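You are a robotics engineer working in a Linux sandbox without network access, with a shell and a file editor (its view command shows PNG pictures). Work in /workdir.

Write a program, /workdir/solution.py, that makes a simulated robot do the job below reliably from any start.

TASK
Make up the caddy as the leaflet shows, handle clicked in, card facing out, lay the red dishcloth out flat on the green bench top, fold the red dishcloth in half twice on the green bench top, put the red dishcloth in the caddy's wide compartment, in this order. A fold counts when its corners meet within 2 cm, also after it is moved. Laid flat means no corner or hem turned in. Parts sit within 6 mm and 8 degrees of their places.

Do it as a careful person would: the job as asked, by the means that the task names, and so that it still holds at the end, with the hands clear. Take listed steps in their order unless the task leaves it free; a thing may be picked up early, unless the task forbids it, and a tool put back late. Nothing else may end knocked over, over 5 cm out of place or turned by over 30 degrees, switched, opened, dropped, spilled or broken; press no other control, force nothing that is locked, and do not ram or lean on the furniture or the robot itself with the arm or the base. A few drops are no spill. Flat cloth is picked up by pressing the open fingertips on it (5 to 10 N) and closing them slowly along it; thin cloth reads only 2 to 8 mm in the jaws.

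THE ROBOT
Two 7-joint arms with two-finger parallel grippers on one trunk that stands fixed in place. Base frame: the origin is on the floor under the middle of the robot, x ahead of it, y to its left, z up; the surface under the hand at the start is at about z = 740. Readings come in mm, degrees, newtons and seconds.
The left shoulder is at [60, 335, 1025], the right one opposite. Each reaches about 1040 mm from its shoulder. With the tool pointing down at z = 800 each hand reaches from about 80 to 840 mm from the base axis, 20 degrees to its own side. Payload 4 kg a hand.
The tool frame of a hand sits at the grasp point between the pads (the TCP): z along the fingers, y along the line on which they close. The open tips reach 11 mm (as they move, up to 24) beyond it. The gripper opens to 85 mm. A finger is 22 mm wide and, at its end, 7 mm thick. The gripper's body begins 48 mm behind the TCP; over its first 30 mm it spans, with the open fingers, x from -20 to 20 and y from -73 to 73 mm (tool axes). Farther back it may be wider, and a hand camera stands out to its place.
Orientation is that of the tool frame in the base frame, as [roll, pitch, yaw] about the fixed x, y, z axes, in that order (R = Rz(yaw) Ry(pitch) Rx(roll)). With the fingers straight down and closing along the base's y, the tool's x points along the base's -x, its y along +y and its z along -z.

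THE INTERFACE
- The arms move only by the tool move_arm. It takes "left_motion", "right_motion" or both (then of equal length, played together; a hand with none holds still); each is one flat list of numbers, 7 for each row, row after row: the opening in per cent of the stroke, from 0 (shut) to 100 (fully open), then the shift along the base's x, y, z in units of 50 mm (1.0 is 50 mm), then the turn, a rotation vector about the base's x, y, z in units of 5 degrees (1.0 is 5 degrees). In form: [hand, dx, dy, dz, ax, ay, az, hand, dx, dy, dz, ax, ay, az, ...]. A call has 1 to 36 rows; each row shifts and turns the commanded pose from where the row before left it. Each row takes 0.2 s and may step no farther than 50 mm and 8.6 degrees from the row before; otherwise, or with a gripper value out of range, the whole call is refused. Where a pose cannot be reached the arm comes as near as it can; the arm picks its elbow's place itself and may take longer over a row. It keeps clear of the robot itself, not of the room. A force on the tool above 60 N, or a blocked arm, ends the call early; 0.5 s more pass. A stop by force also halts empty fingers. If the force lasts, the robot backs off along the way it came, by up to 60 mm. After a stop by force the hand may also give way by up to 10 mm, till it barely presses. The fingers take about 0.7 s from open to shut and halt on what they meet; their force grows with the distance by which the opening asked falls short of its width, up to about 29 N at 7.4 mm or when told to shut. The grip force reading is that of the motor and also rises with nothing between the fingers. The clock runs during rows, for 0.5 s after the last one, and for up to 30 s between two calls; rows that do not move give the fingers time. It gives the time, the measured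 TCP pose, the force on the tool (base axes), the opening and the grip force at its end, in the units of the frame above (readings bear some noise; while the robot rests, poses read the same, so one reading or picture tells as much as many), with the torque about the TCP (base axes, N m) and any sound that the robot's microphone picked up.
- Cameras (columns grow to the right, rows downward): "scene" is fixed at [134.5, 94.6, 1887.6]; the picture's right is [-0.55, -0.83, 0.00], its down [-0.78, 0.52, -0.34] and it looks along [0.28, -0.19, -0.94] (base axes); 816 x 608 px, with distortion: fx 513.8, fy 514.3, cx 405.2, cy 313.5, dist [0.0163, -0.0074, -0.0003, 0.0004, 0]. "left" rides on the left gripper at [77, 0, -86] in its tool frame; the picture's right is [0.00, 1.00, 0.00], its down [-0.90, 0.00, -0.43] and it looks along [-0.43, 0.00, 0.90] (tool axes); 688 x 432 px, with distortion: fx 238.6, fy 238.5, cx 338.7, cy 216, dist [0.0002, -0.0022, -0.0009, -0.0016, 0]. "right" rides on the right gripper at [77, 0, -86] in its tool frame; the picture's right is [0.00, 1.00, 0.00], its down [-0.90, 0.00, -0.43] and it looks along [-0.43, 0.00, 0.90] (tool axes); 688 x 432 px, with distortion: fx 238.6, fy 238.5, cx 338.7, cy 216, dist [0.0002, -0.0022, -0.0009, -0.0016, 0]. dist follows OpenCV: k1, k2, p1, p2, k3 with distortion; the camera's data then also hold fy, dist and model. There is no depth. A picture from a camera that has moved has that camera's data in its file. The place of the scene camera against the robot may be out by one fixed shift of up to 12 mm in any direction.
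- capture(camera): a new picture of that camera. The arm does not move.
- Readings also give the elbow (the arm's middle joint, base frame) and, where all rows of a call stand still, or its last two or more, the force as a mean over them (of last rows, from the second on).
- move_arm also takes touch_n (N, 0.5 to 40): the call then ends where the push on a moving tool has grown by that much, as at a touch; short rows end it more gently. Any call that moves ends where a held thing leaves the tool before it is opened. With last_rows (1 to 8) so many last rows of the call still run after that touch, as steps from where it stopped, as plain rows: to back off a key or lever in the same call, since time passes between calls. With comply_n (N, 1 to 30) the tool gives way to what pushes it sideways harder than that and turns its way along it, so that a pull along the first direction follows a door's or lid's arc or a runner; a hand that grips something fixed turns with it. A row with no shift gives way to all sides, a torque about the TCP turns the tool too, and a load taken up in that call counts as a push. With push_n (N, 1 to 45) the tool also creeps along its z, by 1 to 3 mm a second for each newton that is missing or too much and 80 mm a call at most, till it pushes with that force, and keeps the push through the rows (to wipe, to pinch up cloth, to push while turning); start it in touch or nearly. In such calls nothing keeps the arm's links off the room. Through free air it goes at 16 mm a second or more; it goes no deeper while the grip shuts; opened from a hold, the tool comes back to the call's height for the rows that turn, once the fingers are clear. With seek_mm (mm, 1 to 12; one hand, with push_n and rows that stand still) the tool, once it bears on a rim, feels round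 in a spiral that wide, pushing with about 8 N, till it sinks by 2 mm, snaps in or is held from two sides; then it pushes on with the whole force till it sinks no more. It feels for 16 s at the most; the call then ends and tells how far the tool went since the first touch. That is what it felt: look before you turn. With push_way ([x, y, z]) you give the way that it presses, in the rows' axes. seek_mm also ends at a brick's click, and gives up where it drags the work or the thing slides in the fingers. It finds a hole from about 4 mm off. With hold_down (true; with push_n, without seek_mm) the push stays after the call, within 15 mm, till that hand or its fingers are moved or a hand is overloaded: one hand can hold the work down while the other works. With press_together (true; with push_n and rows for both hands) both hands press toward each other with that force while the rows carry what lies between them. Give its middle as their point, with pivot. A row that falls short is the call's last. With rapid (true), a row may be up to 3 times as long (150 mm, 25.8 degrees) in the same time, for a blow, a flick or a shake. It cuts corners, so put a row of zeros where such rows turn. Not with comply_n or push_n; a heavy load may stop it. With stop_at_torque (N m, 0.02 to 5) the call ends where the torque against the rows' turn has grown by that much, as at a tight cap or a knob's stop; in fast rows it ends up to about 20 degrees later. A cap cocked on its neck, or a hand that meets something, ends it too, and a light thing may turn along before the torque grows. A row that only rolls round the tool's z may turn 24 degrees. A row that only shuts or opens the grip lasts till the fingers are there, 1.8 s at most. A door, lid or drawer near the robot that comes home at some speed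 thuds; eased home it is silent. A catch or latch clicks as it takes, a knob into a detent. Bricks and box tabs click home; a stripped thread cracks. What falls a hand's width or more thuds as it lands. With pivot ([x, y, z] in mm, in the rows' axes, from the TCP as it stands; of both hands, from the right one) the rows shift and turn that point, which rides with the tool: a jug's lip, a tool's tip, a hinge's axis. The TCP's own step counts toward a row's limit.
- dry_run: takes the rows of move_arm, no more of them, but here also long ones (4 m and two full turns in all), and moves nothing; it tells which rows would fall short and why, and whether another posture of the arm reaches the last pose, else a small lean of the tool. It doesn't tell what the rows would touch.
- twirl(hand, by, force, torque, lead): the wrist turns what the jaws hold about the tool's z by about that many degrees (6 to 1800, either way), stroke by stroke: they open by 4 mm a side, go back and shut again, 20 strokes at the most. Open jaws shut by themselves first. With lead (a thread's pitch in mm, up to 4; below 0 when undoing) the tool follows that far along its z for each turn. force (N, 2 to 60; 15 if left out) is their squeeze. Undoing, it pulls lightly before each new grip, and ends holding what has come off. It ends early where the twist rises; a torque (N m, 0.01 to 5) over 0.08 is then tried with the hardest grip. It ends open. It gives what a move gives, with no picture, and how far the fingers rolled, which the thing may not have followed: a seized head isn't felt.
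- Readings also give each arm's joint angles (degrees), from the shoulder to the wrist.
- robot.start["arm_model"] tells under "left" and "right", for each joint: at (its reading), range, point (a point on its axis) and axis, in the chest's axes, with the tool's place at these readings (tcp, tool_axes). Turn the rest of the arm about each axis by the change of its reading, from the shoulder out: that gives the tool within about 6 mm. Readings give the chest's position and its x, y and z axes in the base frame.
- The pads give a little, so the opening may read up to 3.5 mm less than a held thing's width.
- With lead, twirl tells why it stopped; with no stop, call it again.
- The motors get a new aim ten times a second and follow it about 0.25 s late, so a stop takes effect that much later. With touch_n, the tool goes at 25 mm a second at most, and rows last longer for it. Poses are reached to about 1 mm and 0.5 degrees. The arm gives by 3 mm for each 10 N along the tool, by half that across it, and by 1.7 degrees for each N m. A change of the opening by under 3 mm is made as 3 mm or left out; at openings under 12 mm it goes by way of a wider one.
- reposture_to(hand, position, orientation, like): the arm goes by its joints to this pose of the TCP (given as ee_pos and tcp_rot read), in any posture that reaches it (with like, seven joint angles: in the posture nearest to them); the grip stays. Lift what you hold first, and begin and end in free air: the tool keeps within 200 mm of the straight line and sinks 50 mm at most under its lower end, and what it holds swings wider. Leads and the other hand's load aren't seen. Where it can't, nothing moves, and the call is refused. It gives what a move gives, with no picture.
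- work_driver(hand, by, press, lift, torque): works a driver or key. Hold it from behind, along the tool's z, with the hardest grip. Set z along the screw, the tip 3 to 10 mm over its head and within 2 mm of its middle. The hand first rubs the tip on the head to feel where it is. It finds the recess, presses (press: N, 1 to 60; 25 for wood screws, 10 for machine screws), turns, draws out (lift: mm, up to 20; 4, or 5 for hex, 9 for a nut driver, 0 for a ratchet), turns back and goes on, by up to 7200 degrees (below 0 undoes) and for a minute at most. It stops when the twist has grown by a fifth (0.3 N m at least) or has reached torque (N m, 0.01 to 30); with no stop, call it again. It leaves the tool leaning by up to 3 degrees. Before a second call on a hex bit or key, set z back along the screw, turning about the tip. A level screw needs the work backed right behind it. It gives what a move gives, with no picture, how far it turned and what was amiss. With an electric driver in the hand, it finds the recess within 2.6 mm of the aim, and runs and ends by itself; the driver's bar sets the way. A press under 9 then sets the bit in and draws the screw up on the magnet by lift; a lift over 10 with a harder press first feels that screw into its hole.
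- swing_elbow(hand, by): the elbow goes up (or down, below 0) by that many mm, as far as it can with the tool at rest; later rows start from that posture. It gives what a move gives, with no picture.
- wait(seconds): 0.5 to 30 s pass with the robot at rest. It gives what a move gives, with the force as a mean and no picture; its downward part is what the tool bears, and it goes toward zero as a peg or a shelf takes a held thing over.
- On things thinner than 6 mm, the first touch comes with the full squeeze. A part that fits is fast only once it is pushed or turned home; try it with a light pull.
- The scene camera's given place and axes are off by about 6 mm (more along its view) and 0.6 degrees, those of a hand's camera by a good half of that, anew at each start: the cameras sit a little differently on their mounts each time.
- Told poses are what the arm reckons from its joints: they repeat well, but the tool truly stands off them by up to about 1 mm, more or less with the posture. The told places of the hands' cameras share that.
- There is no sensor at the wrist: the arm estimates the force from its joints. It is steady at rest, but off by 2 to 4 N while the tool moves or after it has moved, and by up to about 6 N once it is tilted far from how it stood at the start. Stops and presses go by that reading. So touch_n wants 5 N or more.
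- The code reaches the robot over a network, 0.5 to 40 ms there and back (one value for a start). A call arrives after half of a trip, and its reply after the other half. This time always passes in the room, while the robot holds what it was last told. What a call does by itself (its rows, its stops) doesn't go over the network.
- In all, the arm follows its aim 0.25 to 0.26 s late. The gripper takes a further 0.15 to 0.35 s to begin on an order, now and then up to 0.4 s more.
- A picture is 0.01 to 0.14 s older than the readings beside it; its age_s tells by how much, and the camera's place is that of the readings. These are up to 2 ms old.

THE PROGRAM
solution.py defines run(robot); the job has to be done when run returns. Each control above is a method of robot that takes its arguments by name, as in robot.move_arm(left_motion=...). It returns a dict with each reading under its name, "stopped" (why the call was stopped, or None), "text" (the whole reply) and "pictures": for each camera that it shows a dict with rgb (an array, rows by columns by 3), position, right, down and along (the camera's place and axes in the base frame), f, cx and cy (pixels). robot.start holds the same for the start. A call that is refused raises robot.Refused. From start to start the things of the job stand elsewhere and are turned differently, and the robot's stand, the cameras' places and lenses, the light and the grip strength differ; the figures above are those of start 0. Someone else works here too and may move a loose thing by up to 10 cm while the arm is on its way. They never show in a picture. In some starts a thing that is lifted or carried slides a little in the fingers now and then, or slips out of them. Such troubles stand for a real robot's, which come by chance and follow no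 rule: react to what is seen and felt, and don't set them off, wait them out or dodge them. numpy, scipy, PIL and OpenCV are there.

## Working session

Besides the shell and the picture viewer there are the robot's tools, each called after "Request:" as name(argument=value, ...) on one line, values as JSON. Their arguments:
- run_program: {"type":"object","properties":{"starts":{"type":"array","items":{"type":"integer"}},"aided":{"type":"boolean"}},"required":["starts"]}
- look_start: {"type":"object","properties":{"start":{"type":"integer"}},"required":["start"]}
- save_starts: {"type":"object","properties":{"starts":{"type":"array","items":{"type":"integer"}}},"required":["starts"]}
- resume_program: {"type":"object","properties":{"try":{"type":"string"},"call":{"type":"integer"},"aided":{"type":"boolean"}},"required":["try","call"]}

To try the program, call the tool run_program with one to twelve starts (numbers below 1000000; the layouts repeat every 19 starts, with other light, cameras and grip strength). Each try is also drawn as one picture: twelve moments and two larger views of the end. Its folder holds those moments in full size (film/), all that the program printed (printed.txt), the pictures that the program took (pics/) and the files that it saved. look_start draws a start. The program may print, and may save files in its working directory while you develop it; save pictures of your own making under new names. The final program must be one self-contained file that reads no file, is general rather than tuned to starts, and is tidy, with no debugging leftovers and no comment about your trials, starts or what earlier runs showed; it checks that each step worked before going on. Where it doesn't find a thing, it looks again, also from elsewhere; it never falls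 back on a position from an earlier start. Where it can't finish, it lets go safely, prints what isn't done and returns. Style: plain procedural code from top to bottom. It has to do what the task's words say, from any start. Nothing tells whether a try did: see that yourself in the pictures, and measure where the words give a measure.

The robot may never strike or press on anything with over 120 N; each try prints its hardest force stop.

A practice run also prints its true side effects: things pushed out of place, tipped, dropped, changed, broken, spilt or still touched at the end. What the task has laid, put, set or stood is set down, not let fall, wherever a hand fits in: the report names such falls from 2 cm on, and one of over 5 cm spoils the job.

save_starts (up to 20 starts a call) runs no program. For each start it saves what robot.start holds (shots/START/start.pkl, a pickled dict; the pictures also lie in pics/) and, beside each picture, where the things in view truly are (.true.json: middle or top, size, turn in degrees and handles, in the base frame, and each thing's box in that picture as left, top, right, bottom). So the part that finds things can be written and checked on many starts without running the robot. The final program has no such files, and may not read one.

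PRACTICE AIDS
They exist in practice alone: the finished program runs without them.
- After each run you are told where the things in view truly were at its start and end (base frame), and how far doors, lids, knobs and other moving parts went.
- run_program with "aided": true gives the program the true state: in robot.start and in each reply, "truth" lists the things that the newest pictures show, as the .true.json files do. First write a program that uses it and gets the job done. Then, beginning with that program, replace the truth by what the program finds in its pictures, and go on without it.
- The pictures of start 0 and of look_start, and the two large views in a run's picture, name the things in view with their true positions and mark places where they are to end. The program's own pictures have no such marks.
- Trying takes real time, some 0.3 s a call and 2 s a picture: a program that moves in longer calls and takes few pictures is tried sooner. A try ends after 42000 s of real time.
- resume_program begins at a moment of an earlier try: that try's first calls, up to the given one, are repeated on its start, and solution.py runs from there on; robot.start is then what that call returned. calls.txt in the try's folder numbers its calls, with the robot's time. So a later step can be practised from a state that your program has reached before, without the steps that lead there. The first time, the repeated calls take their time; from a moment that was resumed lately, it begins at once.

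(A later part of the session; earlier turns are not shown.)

```bash
cd /workdir; wc -l src/*.py; cat src/a_head.py; cat src/b_motion.py
```

```text
   64 src/a_head.py
  256 src/b_motion.py
   54 src/c_camera.py
  208 src/d_see_parts.py
  250 src/e_assembly.py
  257 src/f_see_cloth.py
  450 src/g_cloth.py
 1539 total
from contextlib import suppress

import cv2
import numpy as np
from scipy.ndimage import gaussian_filter
from scipy.optimize import least_squares
from scipy.spatial.transform import Rotation

HANDS = ("left", "right")
SHOULDER = {"left": np.array([60.0, 335.0, 1025.0]), "right": np.array([60.0, -335.0, 1025.0])}
SIDE_OF = {"left": 1, "right": -1}
EASY_JOINTS = [0, 22, 0, 86, 0, 72, 0]
CAMERA_IN_TOOL = np.array([77.0, 0.0, -86.0])
SIGHT_IN_TOOL = np.array([-0.15, 0.0, 1.0])
FINGER_ROW = 245
BENCH_Z = 740.0
TRAY_Z = 746.0
CADDY_Z = 744.0
CLEAR_Z = 885.0
AHEAD, LEFTWARD = np.eye(2)
TIP = 24.0
SIDE = 290.0
STRIPE = 11.0
CHECK = SIDE / 6 - STRIPE
ROUNDS = 16
ATTEMPTS = 5
STEPS = ("making up the caddy", "laying the dishcloth out flat", "folding it twice", "putting it in the caddy")

COLOURS = {"teal": (-1.15, 0.5, 0.5), "white": (0, 0, 1), "pale": (-0.6, 0, 1.3), "wood": (1, 0, -1.5), "green": (-0.8, 1, -0.2)}
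HOLE_X = -6.3
HOLES = {"brush": (64, 23.2), "tub": (0, 25.4), "bottle": (-64, 22.4)}

# The parts in the leaflet's order: place on the tray (from the insert), place in the caddy (foot above its floor),
# fingertips on the part, turn and lean of the tool against the part, width in the jaws, depth of the seat.
PARTS = {
    "insert": dict(tray=(0, 0, 0), home=(-109, 0, 0), tips=(29, 0, 33), turn=180, lean=15, width=50, depth=36),
    "handle": dict(tray=(65, 0, 0), home=(-58.4, 0, 0), tips=(0, 0, 104), turn=270, lean=0, width=6, depth=36),
    "brush": dict(tray=(-100, -72, -90), home=(HOLE_X, 64, 0), tips=(0, 0, 60), turn=180, lean=0, width=31, depth=30),
    "tub": dict(tray=(-100, 0, -90), home=(HOLE_X, 0, 0), tips=(0, 0, 72), turn=180, lean=0, width=47, depth=30),
    "bottle": dict(tray=(-100, 72, -90), home=(HOLE_X, -64, 0), tips=(0, 0, 109), turn=180, lean=0, width=24, depth=30),
    "card": dict(tray=(-168, 50, -90), home=(50, -108.3, 8), tips=(0, 0, 40), turn=180, lean=0, width=1, depth=28),
    "pad": dict(tray=(-168, -62, -90), home=(50, 120, 8), tips=(0, 0, 36), turn=270, lean=0, width=62, depth=24),
}
# How each thing is looked at: the point aimed at, the tool's turn against the thing, and the tool's height.
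VIEWS = {"caddy": ((0, 15), 270, 995), "insert": ((-60, 0), 180, 960), "handle": ((55, 0), 180, 960),
         "brush": ((-40, 0), 180, 930), "tub": ((-35, 0), 180, 930), "bottle": ((-30, 0), 180, 940),
         "card": ((0, 70), 180, 930), "pad": ((0, 0), 270, 900)}
# Where the caddy is held to slide it, empty and made up: the point, the tool's height, the width in the jaws.
BY_CHANNEL = ((-58.4, 0), 780, 15)
BY_POCKET = ((50, 121), 768, 72)

state = {}


class Trouble(Exception):
    """A step that cannot be completed."""


class Setback(Trouble):
    """A step that went wrong and may be begun anew."""


class Slipped(Setback):
    """A held thing has left the fingers."""


# ---------------------------------------------------------------- geometry

def unit(v):
    v = np.asarray(v, float)
    return v / max(np.linalg.norm(v), 1e-9)


def heading(angle):
    return np.array([np.cos(np.radians(angle)), np.sin(np.radians(angle))])


def left_of(way):
    return np.array([-way[1], way[0]])


def angle_of(v):
    return float(np.degrees(np.arctan2(v[1], v[0])))


def wrap(angle, period=360.0):
    return (angle + period / 2) % period - period / 2


def turn_matrix(vector):
    return Rotation.from_rotvec(vector, degrees=True).as_matrix()


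def pose(xy, z, yaw, lean=(0.0, 0.0)):
    """A tool pose: place, yaw, and the lean of the fingers towards x and y in degrees."""
    return np.array([xy[0], xy[1], z, yaw, lean[0], lean[1]], float)


def tool_axes(p):
    return turn_matrix([p[5], -p[4], 0]) @ turn_matrix([0, 0, p[3]]) @ np.diag([-1.0, 1.0, -1.0])


def shifted(p, dxy=(0.0, 0.0), dz=0.0):
    return p + np.array([dxy[0], dxy[1], dz, 0, 0, 0])


def at_height(p, z):
    return shifted(p, dz=z - p[2])


# ---------------------------------------------------------------- arms

def other(hand):
    return "right" if hand == "left" else "left"


def note(reply):
    """Keeps a reply's readings and follows each tool's yaw without wrapping it."""
    state["reply"] = reply
    state["clicked"] = state.get("clicked") or "snap" in reply["text"] or "click" in reply["text"]
    for hand in HANDS:
        axes = Rotation.from_euler("xyz", reply[hand + "_tcp_rot"], degrees=True).as_matrix()
        lean = unit(axes[:2, 2]) * np.degrees(np.arccos(np.clip(-axes[2, 2], -1, 1)))
        upright = turn_matrix([-lean[1], lean[0], 0]) @ axes
        place = np.array(reply[hand + "_ee_pos"], float)
        expected = easy_yaw(hand, place) - SIDE_OF[hand] * reply[hand + "_joint angles"][6]
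        yaw = expected + wrap(angle_of(-upright[:2, 0]) - expected)
        state[hand] = pose(place, place[2], yaw, lean)
    return reply


def here(hand):
    return state[hand].copy()


def width(hand):
    return state["reply"][hand + "_width"]


def force(hand):
    return np.array(state["reply"][hand + "_wrist_force"], float)


def row(hand, start, end, opening=None):
    turn = Rotation.from_matrix(tool_axes(end) @ tool_axes(start).T).as_rotvec(degrees=True)
    opening = state["opening"][hand] if opening is None else opening
    return [min(100.0, opening / 0.85), *((end - start)[:3] / 50), *(turn / 5)]


def play(rows, **options):
    """Plays rows for one or both hands, up to the first stop."""
    count = len(next(iter(rows.values())))
    calls = -(-count // 36)
    for part in np.array_split(np.arange(count), calls):
        motion = {hand + "_motion": [float(v) for i in part for v in rows[hand][i]] for hand in rows}
        reply = note(state["robot"].move_arm(**motion, **options))
        if reply["stopped"]:
            break
    return reply


def steps_along(paths, stride, turn):
    """The hands' poses, in step, through equally long lists of poses, at most so many mm and degrees apart."""
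    steps = {hand: [here(hand)] for hand in paths}
    for leg in zip(*paths.values()):
        ways = [end - steps[hand][-1] for hand, end in zip(paths, leg)]
        count = max(max(np.linalg.norm(w[:3]) / stride, np.linalg.norm(w[3:]) / turn) for w in ways)
        for hand, end in zip(paths, leg):
            steps[hand] += list(np.linspace(steps[hand][-1], end, max(1, int(np.ceil(count))) + 1)[1:])
    return steps


def can_follow(paths):
    """Whether the arms could go through these poses, by a dry run."""
    steps = steps_along(paths, 400, 60)
    motion = {h + "_motion": [float(v) for a, b in zip(s, s[1:]) for v in row(h, a, b)] for h, s in steps.items()}
    text = state["robot"].dry_run(**motion)["text"]
    if "every row is in reach" not in text: print("dry", text[:300])  #D
    return "every row is in reach" in text


def move_both(paths, speed=220.0, turn=40.0, **options):
    """Moves the hands through equally long lists of poses, in step, at mm/s and degrees/s."""
    while True:
        steps = steps_along(paths, speed / 5, turn / 5)
        reply = play({h: [row(h, a, b) for a, b in zip(s, s[1:])] for h, s in steps.items()}, **options)
        interrupted = "left the tool" in (reply["stopped"] or "")
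        if interrupted:
            note(state["robot"].wait(seconds=0.7))
        check_holds()
        if not interrupted:
            break
        done = int(np.argmin(sum(np.linalg.norm(np.array(s[1:]) - here(h), axis=1) for h, s in steps.items())))
        paths = {h: s[min(done + 2, len(s) - 1):] for h, s in steps.items()}
    if not options:
        for hand in paths:
            if np.linalg.norm((here(hand) - steps[hand][-1])[:3]) > 12:
                raise Setback(f"the {hand} arm did not get where it was sent")
    return reply


def check_holds():
    """Raises Slipped if a hand that should hold something has shut on nothing."""
    for hand, least in list(state["holds"].items()):
        if width(hand) < least:
            del state["holds"][hand]
            raise Slipped(f"the {hand} hand lost its hold")


def move(hand, *poses, **options):
    return move_both({hand: poses}, **options)


def set_opening(hand, opening):
    """The opening that the hand's next rows ask for."""
    state["opening"][hand] = opening


def grip(hands, opening, step=85.0, **options):
    """Brings the fingers to an opening, by at least the step in each row."""
    hands = [hands] if isinstance(hands, str) else hands
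    count = max(1, int(min(abs(state["opening"][h] - opening) for h in hands) / step))
    plan = {}
    for hand in hands:
        openings = np.linspace(state["opening"][hand], opening, count + 1)[1:]
        plan[hand] = [row(hand, here(hand), here(hand), w) for w in openings]
        set_opening(hand, opening)
        state["holds"].pop(hand, None)
    return play(plan, **options)


def easy_yaw(hand, xy):
    """The yaw at which the last joint is in the middle of its range."""
    return angle_of(np.asarray(xy[:2]) - SHOULDER[hand][:2]) + 180


def twist_of(hand, p):
    """By how much a pose turns the last joint beyond its comfortable range."""
    return max(0, abs(p[3] - easy_yaw(hand, p)) - 158)


def nearest_yaw(hand, xy, yaw, period=180.0, near=None):
    """Of the yaws that differ by the period, the comfortable one nearest to the present one."""
    near = here(hand)[3] if near is None else near
    return min((yaw + period * k for k in range(-8, 9)), key=lambda y: abs(y - near) + 100 * twist_of(hand, pose(xy, 0, y)))


def wrist_of(hand, p):
    """The way from shoulder to wrist; the arm is straight when it is 735 mm long."""
    return p[:3] - 310 * tool_axes(p)[:, 2] - SHOULDER[hand]


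def stretch_of(hand, p):
    return np.linalg.norm(wrist_of(hand, p))


def cramped(hand, p):
    """Whether a pose folds the elbow shut, stands the upper arm upright or brings the tool in line with the forearm."""
    wrist, tool = wrist_of(hand, p), tool_axes(p)[:, 2]
    length = np.clip(np.linalg.norm(wrist), 200, 730)
    rise = np.arctan2(wrist[2], np.linalg.norm(wrist[:2]))
    upper_arm = np.degrees(rise + np.arccos((length ** 2 + 78645) / (842 * length)))
    forearm = np.degrees(rise - np.arccos((length ** 2 - 78645) / (628 * length)))
    return length < 255 or upper_arm > 85 or forearm - angle_of([tool[:2] @ unit(wrist[:2]), tool[2]]) < 11


def within_reach(hand, p):
    """The pose, leaned so that the arm is neither stretched straight nor cramped."""
    away = unit(p[:2] - SHOULDER[hand][:2])
    p = p.copy()
    for _ in range(45):
        if stretch_of(hand, p) > 690:
            p[4:] += away
        elif cramped(hand, p):
            p[4] -= 1
        else:
            break
    return p


def travel(hand, *poses, speed=240.0):
    """Moves a hand through free air, leaning it on the way wherever the arm needs that."""
    path = [here(hand), *poses]
    steps = []
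    for start, end in zip(path, path[1:]):
        count = int(max(np.linalg.norm((end - start)[:3]) / (speed / 5 - 4), np.linalg.norm((end - start)[3:]) / 8)) + 1
        steps += [within_reach(hand, p) for p in np.linspace(start, end, count + 1)[1:]]
    move(hand, *steps, speed=speed, turn=42)


def go_to(hand, p, z=930.0):
    """Goes up to a height at least, across, and down to a pose."""
    z = max(z, p[2], here(hand)[2])
    travel(hand, at_height(here(hand), z), at_height(p, z), p)


def rest_pose(hand):
    place = SHOULDER[hand][:2] + [360, 200 * SIDE_OF[hand]]
    return pose(place, 1000, easy_yaw(hand, place))


def rest(hand):
    """Takes a hand out to its own side, unless it is there."""
    if np.linalg.norm((here(hand) - rest_pose(hand))[:3]) > 20:
        go_to(hand, rest_pose(hand))


def withdraw(hand):
    """Takes an empty hand up and aside from wherever it has stopped, and on to an easy posture."""
    aside = shifted(here(hand), 90 * SIDE_OF[hand] * LEFTWARD)
    with suppress(Setback):
        travel(hand, shifted(here(hand), dz=60), at_height(aside, max(aside[2], 950)))
    ready_arm(hand)


def ready_arm(hand):
    """Brings an arm to an easy posture, with the elbow up and the last joint centred."""
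    p = pose(SHOULDER[hand][:2] + [450, 0], 1020, 180)
    turn = Rotation.from_matrix(tool_axes(p)).as_euler("xyz", degrees=True)
    note(state["robot"].reposture_to(hand=hand, position=p[:3].tolist(), orientation=turn.tolist(), like=EASY_JOINTS))
```

```bash
cd /workdir; cat src/g_cloth.py
```

```text
# ---------------------------------------------------------------- handling the cloth

def view_cloth(hand="left", z=1045.0):
    """The cloth as a hand sees it from above; looks again where it is not wholly in the picture."""
    set_opening(hand, 85)
    rest(other(hand))
    for rise in (0, 20, 70, 70):
        cloth = see_cloth(look(hand, [*state["cloth"], BENCH_Z], z + rise, 180), state["cloth"])
        SHOW(cloth)  #D
        state["cloth"] = state["middle"] if cloth is None else (cloth["outline"].min(0) + cloth["outline"].max(0)) / 2
        if cloth is not None and (cloth["whole"] or rise == 70):
            return cloth
    raise Trouble("the dishcloth is not to be seen")


def slide_fingers(hands, opening, drift=None, **options):
    """Opens or shuts the fingers slowly; the hands drift by a level step or sway in their places."""
    count = max(1, int(abs(state["opening"][hands[0]] - opening) / 4))
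    plan = {}
    for hand in hands:
        sway = 0.75 * tool_axes(here(hand))[:2, 1]
        steps = [sway * (-1) ** i * (1 + (i > 0)) if drift is None else np.asarray(drift) / count for i in range(count)]
        plan[hand] = [row(hand, here(hand), shifted(here(hand), step), w)
                      for step, w in zip(steps, np.linspace(state["opening"][hand], opening, count + 1)[1:])]
        plan[hand] += [row(hand, here(hand), here(hand), opening)] * 2
        set_opening(hand, opening)
        state["holds"].pop(hand, None)
    play(plan, **options)


def touch_pose(hand, place, yaw, lean=(0.0, 0.0)):
    """The pose that sets both fingertips on a place; far off or close by, the tool leans across its closing line."""
    p = pose(place, BENCH_Z + TIP, yaw, lean)
    way = heading(yaw) * np.sign(heading(yaw) @ (p[:2] - SHOULDER[hand][:2]))
    for _ in range(22):
        p[4:] += way * (1 if stretch_of(hand, p) > 705 else -1 if cramped(hand, p) else 0)
    return shifted(p, -18 * tool_axes(p)[:2, 2])


def approach(spots):
    """Paths that bring hands to just over their poses, from their own sides, and an idle hand out of the way."""
    paths = {}
    for hand in HANDS:
        up = within_reach(hand, at_height(here(hand), max(here(hand)[2], 930)))
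        if hand in spots:
            p = spots[hand]
            aside = shifted(at_height(p, 950), 110 * SIDE_OF[hand] * LEFTWARD)
            paths[hand] = [up, within_reach(hand, aside), within_reach(hand, at_height(p, 870)), shifted(p, dz=24)]
        elif hand not in state["holds"]:
            paths[hand] = [up] + [rest_pose(hand)] * 3
    return paths


def pinch(spots, opening=42.0, press=7.0, drift=None):
    """Presses the open fingertips on the cloth, closes them along it and lifts a little; a hand that misses tries again."""
    for hand in spots:
        set_opening(hand, opening)
    if any(cramped(h, p) for h, p in spots.items()) or not can_follow(approach(spots)):
        raise Setback("the arms do not reach that part of the dishcloth")
    move_both(approach(spots))
    for extra in (0, 1, 2):
        wide = opening + 6 * extra
        if extra:
            grip(list(spots), wide)
        move_both({h: [shifted(p, dz=4 - (wide - 42) / 4.5)] for h, p in spots.items()}, speed=25, touch_n=10)
        play({h: [row(h, here(h), here(h))] * 3 for h in spots}, push_n=press + extra)
        slide_fingers(list(spots), 0, drift, push_n=press + extra)
        print("pinch", [(h, here(h), width(h)) for h in spots]); TC()  #D
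        move_both({h: [shifted(here(h), dz=22)] for h in spots}, speed=60)
        print("   lifted", [width(h) for h in spots])  #D
        state["holds"].update({h: 0.5 for h in spots if width(h) > 1.6})
        spots = {h: p for h, p in spots.items() if h not in state["holds"]}
        if not spots:
            return
    raise Slipped("the fingers get no hold of the dishcloth")


def release(hands, opening=32.0):
    """Opens the fingers just over the bench so that the pinched lip falls forward, and draws them out from under it."""
    opening_paths, leaving_paths = {}, {}
    for hand in hands:
        set_opening(hand, opening)
        state["holds"].pop(hand, None)
        slope = max(0, -tool_axes(here(hand))[0, 2])
        opening_paths[hand] = [shifted(here(hand), d * AHEAD, d - 2 + 2 * d * slope) for d in (2, 4, 6)]
        clear = shifted(opening_paths[hand][-1], (5 + 45 * slope) * AHEAD, 50 * (1 - slope))
        leaving_paths[hand] = [within_reach(hand, clear), within_reach(hand, pose(clear, 930, clear[3], clear[4:] * [0, 1]))]
    move_both(opening_paths, speed=18)
    move_both(leaving_paths, speed=150)


def spread(way):
    """Undoes both pinches on the bench: the rear fingers hold the cloth while the front ones draw the ridge flat."""
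    play({h: [row(h, here(h), here(h))] * 7 for h in HANDS}, push_n=8)
    slide_fingers(HANDS, 50, 25 * way, push_n=9)
    move_both({h: [shifted(here(h), 18 * way)] for h in HANDS}, speed=30, push_n=6)
    move_both({h: [shifted(here(h), dz=100)] for h in HANDS}, speed=150)


def put_cloth_down():
    """Lowers whatever the hands still hold of the cloth onto the free part of the bench, and lets go."""
    holding = [hand for hand in HANDS if hand in state["holds"]]
    state["holds"].clear()
    for hand in HANDS:
        if hand not in holding:
            set_opening(hand, 60)
            withdraw(hand)
    if holding:
        middle = np.mean([here(hand)[:2] for hand in holding], 0)
        shift = state["middle"] + [50, 0] - middle
        over = {h: at_height(shifted(here(h), shift), max(here(h)[2], 900)) for h in holding}
        move_both({h: [within_reach(h, p), within_reach(h, at_height(p, 790))] for h, p in over.items()})
        release(holding, 50)
        state["cloth"] = state["middle"]
    for hand in holding:
        withdraw(hand)


# ---------------------------------------------------------------- carrying the cloth in both hands

def toe_in(span, yaws):
    """How far the fingers of two hands lean together when close; most where a camera lies between them."""
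    return 0 if span >= 180 else 5 if span >= 150 or yaws["left"] - yaws["right"] > 90 else 11


def abreast(middle, span, z, yaws, lean=0.0, line=LEFTWARD):
    """Poses of both hands a span apart along a line, with their fingers leaning ahead."""
    return {hand: within_reach(hand, pose(middle + side * span / 2 * line, z, yaws[hand],
                                          lean * AHEAD - side * toe_in(span, yaws) * line))
            for hand, side in SIDE_OF.items()}


def as_paths(stations):
    return {hand: [station[hand] for station in stations] for hand in HANDS}


def hand_span():
    return np.linalg.norm((here("left") - here("right"))[:2])


def lane():
    """How far to the left the cloth is laid down."""
    return np.clip(0, state["middle"][1] - 70, state["middle"][1] + 70)


def lifting(holds, yaws, top):
    """The stations on which two hands lift the cloth and turn to stand abreast over the middle of the lane."""
    middle, line = (holds["left"] + holds["right"])[:2] / 2, (holds["left"] - holds["right"])[:2]
    return [abreast(middle + share * ([state["middle"][0], lane()] - middle), np.linalg.norm(line), 860 + share * (top - 860),
                    {hand: holds[hand][3] + share * (yaws[hand] - holds[hand][3]) for hand in HANDS},
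                    line=heading(angle_of(line) + share * wrap(90 - angle_of(line))))
            for share in np.linspace(0, 1, 4)]


def laying(path, span, yaws):
    """The stations along a path, each of whose points is a way behind the front edge, y, a height and a lean."""
    return [abreast(np.array([state["front"] + x, y]), span, z, yaws, lean) for x, y, z, lean in path]


def drawing_in(length, y, end):
    """The path on which doubled cloth is drawn in over the bench's front edge, so that no hem lands on its tip.

    The fingers point back along the cloth, since a bend at their tips would shift the layers against each other.
    """
    return [(-32, y, 795 + length, 0), (-30, y, 722 + length, -8), (32, y, 688 + length, -36), (145, y, 779, -45), (end, y, 772, -45)]


def spreading_out(way, top, end=272):
    """The path on which cloth is laid down by its hem; going ahead, it is drawn in over the bench's front edge."""
    if way[0] > 0:
        path = (-32, top, 0), (-32, 955, 0), (70, 872, 5), (200, 810, 15), (end - 10, 803, 20), (end, 790, 20), (end, 767, 0)
    else:
        path = (355, 1008, 0), (295, 975, 0), (98, 805, -20), (88, 790, -20), (88, 767, 0)
    return [(x, lane(), z, lean) for x, z, lean in path]


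def plan_carry(places, turns, path, lean=0.0):
    """The poses at which to pinch two places and the yaws at which to lay them down along a path, if the arms can."""
    line = places["left"] - places["right"]
    span = np.linalg.norm(line)
    for left_yaw, right_yaw in ((270, 90), (270, 270), (90, 90), (90, 270))[:3 + (span > 225)]:
        yaws, spots = {"left": left_yaw, "right": right_yaw}, {}
        for hand, side in SIDE_OF.items():
            wanted, easy = yaws[hand] + turns[hand], easy_yaw(hand, places[hand])
            yaw = np.clip(wanted, easy - 158, easy + 158)
            toe = side * toe_in(span, yaws) * unit(line)
            p = touch_pose(hand, places[hand], yaw, lean * left_of(-unit(line)) - toe)
            if abs(yaw - wanted) < 15 and not cramped(hand, p):
                spots[hand] = p
        if len(spots) == 2:
            coming, going = approach(spots), as_paths(lifting(spots, yaws, path[0][2]) + laying(path, span, yaws))
            if can_follow({hand: coming[hand] + going[hand] for hand in HANDS}):
                return spots, yaws
    return None


def plan_across(right, left, insets, path, lean=0.0):
    """The plan for carrying the cloth by a line across it, pinched so far in from the line's ends."""
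    along = unit(left - right)
    places = {"right": right + insets[0] * along, "left": left - insets[1] * along}
    return plan_carry(places, dict.fromkeys(HANDS, wrap(angle_of(along) - 90)), path, lean)


def carry(yaws, path, longest=0.0):
    """Lets the cloth hang from both hands, draws it taut up to a longest span, and lays it down along a path."""
    top = path[0][2]
    move_both(as_paths(lifting({hand: here(hand) for hand in HANDS}, yaws, top)), speed=180)
    span = longest or hand_span() - 2
    if longest > hand_span() + 12:
        taut = abreast(np.array([state["middle"][0], lane()]), longest, top, yaws)
        if move_both(as_paths([taut]), speed=25, touch_n=7)["stopped"]:
            span = hand_span() - 8
        print("stretch", longest, hand_span(), force("left"), force("right"))  #D
    stations = laying(path, span, yaws)
    move_both(as_paths(stations[:1]), speed=180)
    print("hangs", [(here(h), width(h)) for h in HANDS]); TC()  #D
    move_both(as_paths(stations[1:]), speed=140)
    print("laid", [(here(h), width(h)) for h in HANDS]); TC()  #D


# ---------------------------------------------------------------- laying the cloth out

def lay_by_hem(cloth, last_way):
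    """Takes the best hem, other than the one held last, near both its ends and lays the cloth out; gives the way."""
    choices = [(hem["worth"] + 25 * way[0] - 10 * (hem["into"] @ way) + 60 * min(0, hem["into"] @ last_way), hem, way)
               for hem in hems_of(cloth) for way in (AHEAD, -AHEAD) if hem["into"] @ way < 0.45]
    for worth, hem, way in sorted(choices, key=lambda choice: -choice[0]):
        print("hem", [(p["place"], p["corner"]) for p in hem["pinches"]], "len %d worth %d" % (hem["length"], worth), way)  #D
        pinches = dict(zip(HANDS, hem["pinches"][::-int(way[0])]))
        path = spreading_out(way, 1020 if hem["length"] > SIDE - 45 else 1080)
        plan = plan_carry({hand: pinches[hand]["place"] for hand in HANDS},
                          {hand: wrap(angle_of(pinches[hand]["into"]) - angle_of(-way)) for hand in HANDS}, path)
        if plan:
            pinch(plan[0])
            carry(plan[1], path, hem["length"] + 2)
            spread(way)
            return way
    return None


def trail(cloth, place, along, opening):
    """Lets the cloth hang by a place and draws it to one side, so that its lowest corner trails; gives the hand."""
    hand = "left" if place[1] > 0 else "right"
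    way = SIDE_OF[hand] * LEFTWARD
    turn = angle_of(-way) - angle_of(tip_of(cloth, place - cloth["middle"])["inward"])
    start, end = state["middle"] - 160 * way, state["middle"] + 215 * way
    yaw, last = min(((y, y + turn + k) for y in angle_of(along) + 90 + np.arange(-540, 541, 180) for k in (-360, 0, 360)),
                    key=lambda yaws: abs(yaws[1] - yaws[0]) + abs(yaws[1] - 180 - 90 * SIDE_OF[hand]) / 2 + 100 * sum(
                        twist_of(hand, pose(xy, 0, y)) for xy, y in ((place, yaws[0]), (start, yaws[1]), (end, yaws[1]))))
    print("trail", hand, place, yaw, last)  #D
    pinch({hand: touch_pose(hand, place, yaw)}, opening)
    travel(hand, shifted(here(hand), dz=200), pose(start, 1165, last))
    TC()  #D
    travel(hand, pose(state["middle"] + 80 * way, 960, last), pose(end, 860, last), speed=180)
    return hand


def open_out(cloth, place, along, opening=42.0):
    """Trails the cloth from one hand, takes it near its tail with the other, and lays it down stretched between them."""
    hand = trail(cloth, place, along, opening)
    free, way = other(hand), SIDE_OF[hand] * LEFTWARD
    set_opening(free, 85)
    tail = state["middle"] - 60 * way
    cloth = see_cloth(look(free, [*tail, BENCH_Z], 970, 180), tail)
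    SHOW(cloth)  #D
    if cloth is None:
        raise Slipped("the dishcloth is not where it was drawn to")
    held = here(hand)[:3] + TIP * tool_axes(here(hand))[:, 2]
    beside = [c for c in cloth["corners"] if 235 < np.linalg.norm(held - [*c["tip"], BENCH_Z]) < SIDE and free_hem(cloth, c)[0] > 60]
    if beside:
        place, along = place_by_corner(cloth, beside[0])
    else:
        place, along = place_by_tail(cloth, tip_of(cloth, -way)["tip"])
    if np.linalg.norm(place - held[:2]) < 170:
        raise Setback("the dishcloth does not trail")
    print("second", len(beside), place, along, np.linalg.norm(held - [*place, BENCH_Z]))  #D
    pinch({free: touch_pose(free, place, nearest_yaw(free, place, angle_of(along) + 90, near=180 + 90 * SIDE_OF[free]))})
    turn = wrap(90 - angle_of(here("left") - here("right")))
    yaws = {h: np.clip(here(h)[3] + turn, 180 - 55 * side - 150, 180 - 55 * side + 150) for h, side in SIDE_OF.items()}
    carry(yaws, spreading_out(AHEAD, 1100, 295), min(np.linalg.norm(held - [*place, BENCH_Z]) + 10, 320))
    release(HANDS, 50)


def turn_over(cloth):
    """Lays the cloth on its other face, with a deep flap on top that falls open when it is next lifted."""
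    middle, way, size = rectangle_of(cloth, AHEAD)
    line = middle - (size[0] / 2 - 95) * way
    ticks = section(cloth, line, left_of(way))[0]
    path = drawing_in(170, lane(), 260)
    plan = plan_across(line + ticks[0] * left_of(way), line + ticks[-1] * left_of(way), (16, 16), path)
    if plan:
        print("turn over")  #D
        pinch(plan[0])
        carry(plan[1], path)
        release(HANDS)


def lay_out_flat(folded):
    """Works on the cloth until it is seen to lie flat; gives that view. A narrow pinch takes one layer of several."""
    way, best, stale = np.zeros(2), 0.0, 0
    for count in range(ROUNDS):
        cloth = view_cloth()
        if lies_flat(cloth):
            return cloth
        share = cloth["area"] / SIDE ** 2
        best, stale = (share, 0) if share > best + 0.03 else (best, stale + 1)
        try:
            if (folded or count) and share < 0.31 and cloth["checks"] and stale % 3 < 2:
                print("unfold")  #D
                way = AHEAD
                open_out(cloth, *place_on_top(cloth), opening=34)
            elif stale > 3 and share > 0.85:
                way, best = AHEAD, 0.0
                turn_over(cloth)
            else:
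                stuck = stale > 2 and share <= 0.85
                way = None if stuck else lay_by_hem(cloth, way)
                if way is None:
                    way, best = AHEAD, 0.0 if stuck else best
                    corners = cloth["corners"] + [tip_of(cloth)]
                    open_out(cloth, *place_by_corner(cloth, corners[stale % len(corners)]))
            state["cloth"] = np.array([state["middle"][0] + 10, lane()])
        except Setback as setback:
            print("SETBACK", setback)  #D
            way = np.zeros(2)
            put_cloth_down()
    raise Trouble("the dishcloth does not come to lie flat")


# ---------------------------------------------------------------- folding and stowing

def check_folded(cloth, breadth, leeway):
    """Makes sure that the cloth is a rectangle of half its length and this breadth, with no layer jutting out."""
    size = rectangle_of(cloth, AHEAD)[2]
    print("FOLDED", size, "%.2f" % (cloth["area"] / (SIDE / 2 * breadth)), "jut %.1f" % jut_of(cloth)); TC()  #D
    if max(jut_of(cloth), size[0] - SIDE / 2 - 3, size[1] - breadth - 7) > leeway or cloth["area"] < 0.43 * SIDE * breadth:
        raise Setback("the dishcloth's corners do not meet")
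    return cloth


def fold(plan, path, **pinching):
    """Picks the cloth up by its middle line and lays it down doubled, with the fold ahead; gives the view of it."""
    if not plan:
        raise Setback("the arms do not reach the dishcloth's middle line")
    pinch(plan[0], **pinching)
    take("right")  #D
    carry(plan[1], path)
    release(HANDS)
    state["cloth"] = np.array([state["front"] + path[-1][0] - 60, path[-1][1]])
    return view_cloth(z=1000)


def fold_first(cloth):
    path = drawing_in(117, lane(), max(195, 480 - state["front"]))
    plan = plan_across(*fold_line(cloth, AHEAD), (16, 16), path)
    return check_folded(fold(plan, path, opening=52), SIDE, 18)


def fold_second(cloth, leeway):
    """Pinches wide, so that the lower layer comes up between the pads as well."""
    path = drawing_in(102, 25, max(180, 440 - state["front"]))
    plan = plan_across(*fold_line(cloth, -LEFTWARD), (27, 14), path)
    return check_folded(fold(plan, path, opening=80, press=6), SIDE / 2, leeway)


def stow(cloth):
    """Draws the caddy up to the folded cloth, takes the cloth by its fold and draws it in over the caddy's rim.

    The near fingers stay on the flat of the cloth while the far ones push all its layers up against them.
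    """
    rest("left")
    bring_caddy(np.array([state["front"] + 165, cloth["outline"][:, 1].min() - 200, 180]), BY_POCKET, state["caddy"][:2])
    cloth = check_folded(view_cloth(z=1000), SIDE / 2, 22)
    middle, way, _ = rectangle_of(cloth, AHEAD)
    lip = middle + (section(cloth, middle, way)[0][-1] - 20) * way
    ticks = section(cloth, lip - 20 * way, left_of(way))[0]
    x, y = on(state["caddy"], (155, 0)) - [state["front"], 0]
    path = [(x - 35, lane(), 925, 0), (x - 35, y, 925, 0), (x - 35, y, 868, 0), (x + 15, y, 832, 0), (x + 65, y, 787, 0), (x + 132, y, 778, 0)]
    plan = plan_across(lip + ticks[0] * left_of(way), lip + ticks[-1] * left_of(way), (20, 20), path, -5)
    if not plan:
        raise Setback("the arms do not reach the dishcloth's fold")
    pinch(plan[0], opening=72, press=6, drift=-35 * way)
    carry(plan[1], path)
    release(HANDS)
    state["cloth"] = on(state["caddy"], (60, 0))
    cloth = check_folded(view_cloth("right", 980), SIDE / 2, 18)
    if np.abs(cloth["outline"] - on(state["caddy"], (50, 0))).max() > 112:
        raise Setback("the dishcloth does not lie within the wide compartment")


def clear_caddy():
    """Takes the cloth out of the caddy, if it lies there, and stands the caddy aside."""
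    cloth = view_cloth("right")
    middle = on(state["caddy"], (60, 0))
    places = np.argwhere(cv2.erode(cloth["mask"], disc(25)))[:, ::-1] + cloth["origin"]
    distances = np.linalg.norm(places - middle, axis=1)
    if np.any(distances < 55):
        pinch({"right": shifted(touch_pose("right", places[distances.argmin()], 180), dz=10)}, 36)
        travel("right", at_height(here("right"), 1170))
        put_cloth_down()
    park_caddy()


def fold_and_stow_cloth():
    """Lays the cloth out, folds it twice and stows it; where a step goes wrong, begins anew with laying it out."""
    stowing = False
    for attempt in range(ATTEMPTS):
        try:
            if stowing:
                clear_caddy()
            stowing = False
            state["step"] = 1
            cloth = lay_out_flat(folded=attempt > 0)
            print("FLAT"); TC()  #D
            state["step"] = 2
            cloth = fold_second(fold_first(cloth), 12.5 + 1.5 * attempt)
            state["step"], stowing = 3, True
            return stow(cloth)
        except Setback as setback:
            print("SETBACK", setback)  #D
            put_cloth_down()
    raise Trouble("the dishcloth does not stay folded")


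# ---------------------------------------------------------------- the job

def let_go_safely():
    """Sets down whatever is held and takes the hands clear, as far as the arms allow."""
    try:
        if state["step"] == 0 and "left" in state["holds"]:
            set_back(*state["taken"])
        put_cloth_down()
    except (Trouble, state["robot"].Refused):
        grip(HANDS, 85)


def run(robot):
    state.clear()
    state.update(robot=robot, step=0, holds={}, mount={hand: np.zeros(6) for hand in HANDS},
                 opening={hand: 85.0 for hand in HANDS})
    note(robot.start)
    try:
        make_up_caddy()
        fold_and_stow_cloth()
        print("Done: the caddy is made up and the folded dishcloth lies in its wide compartment.")
    except (Trouble, robot.Refused) as trouble:
        let_go_safely()
        print(f"Stopped, as {trouble}. Not done: {'; '.join(STEPS[state['step']:])}.")
```

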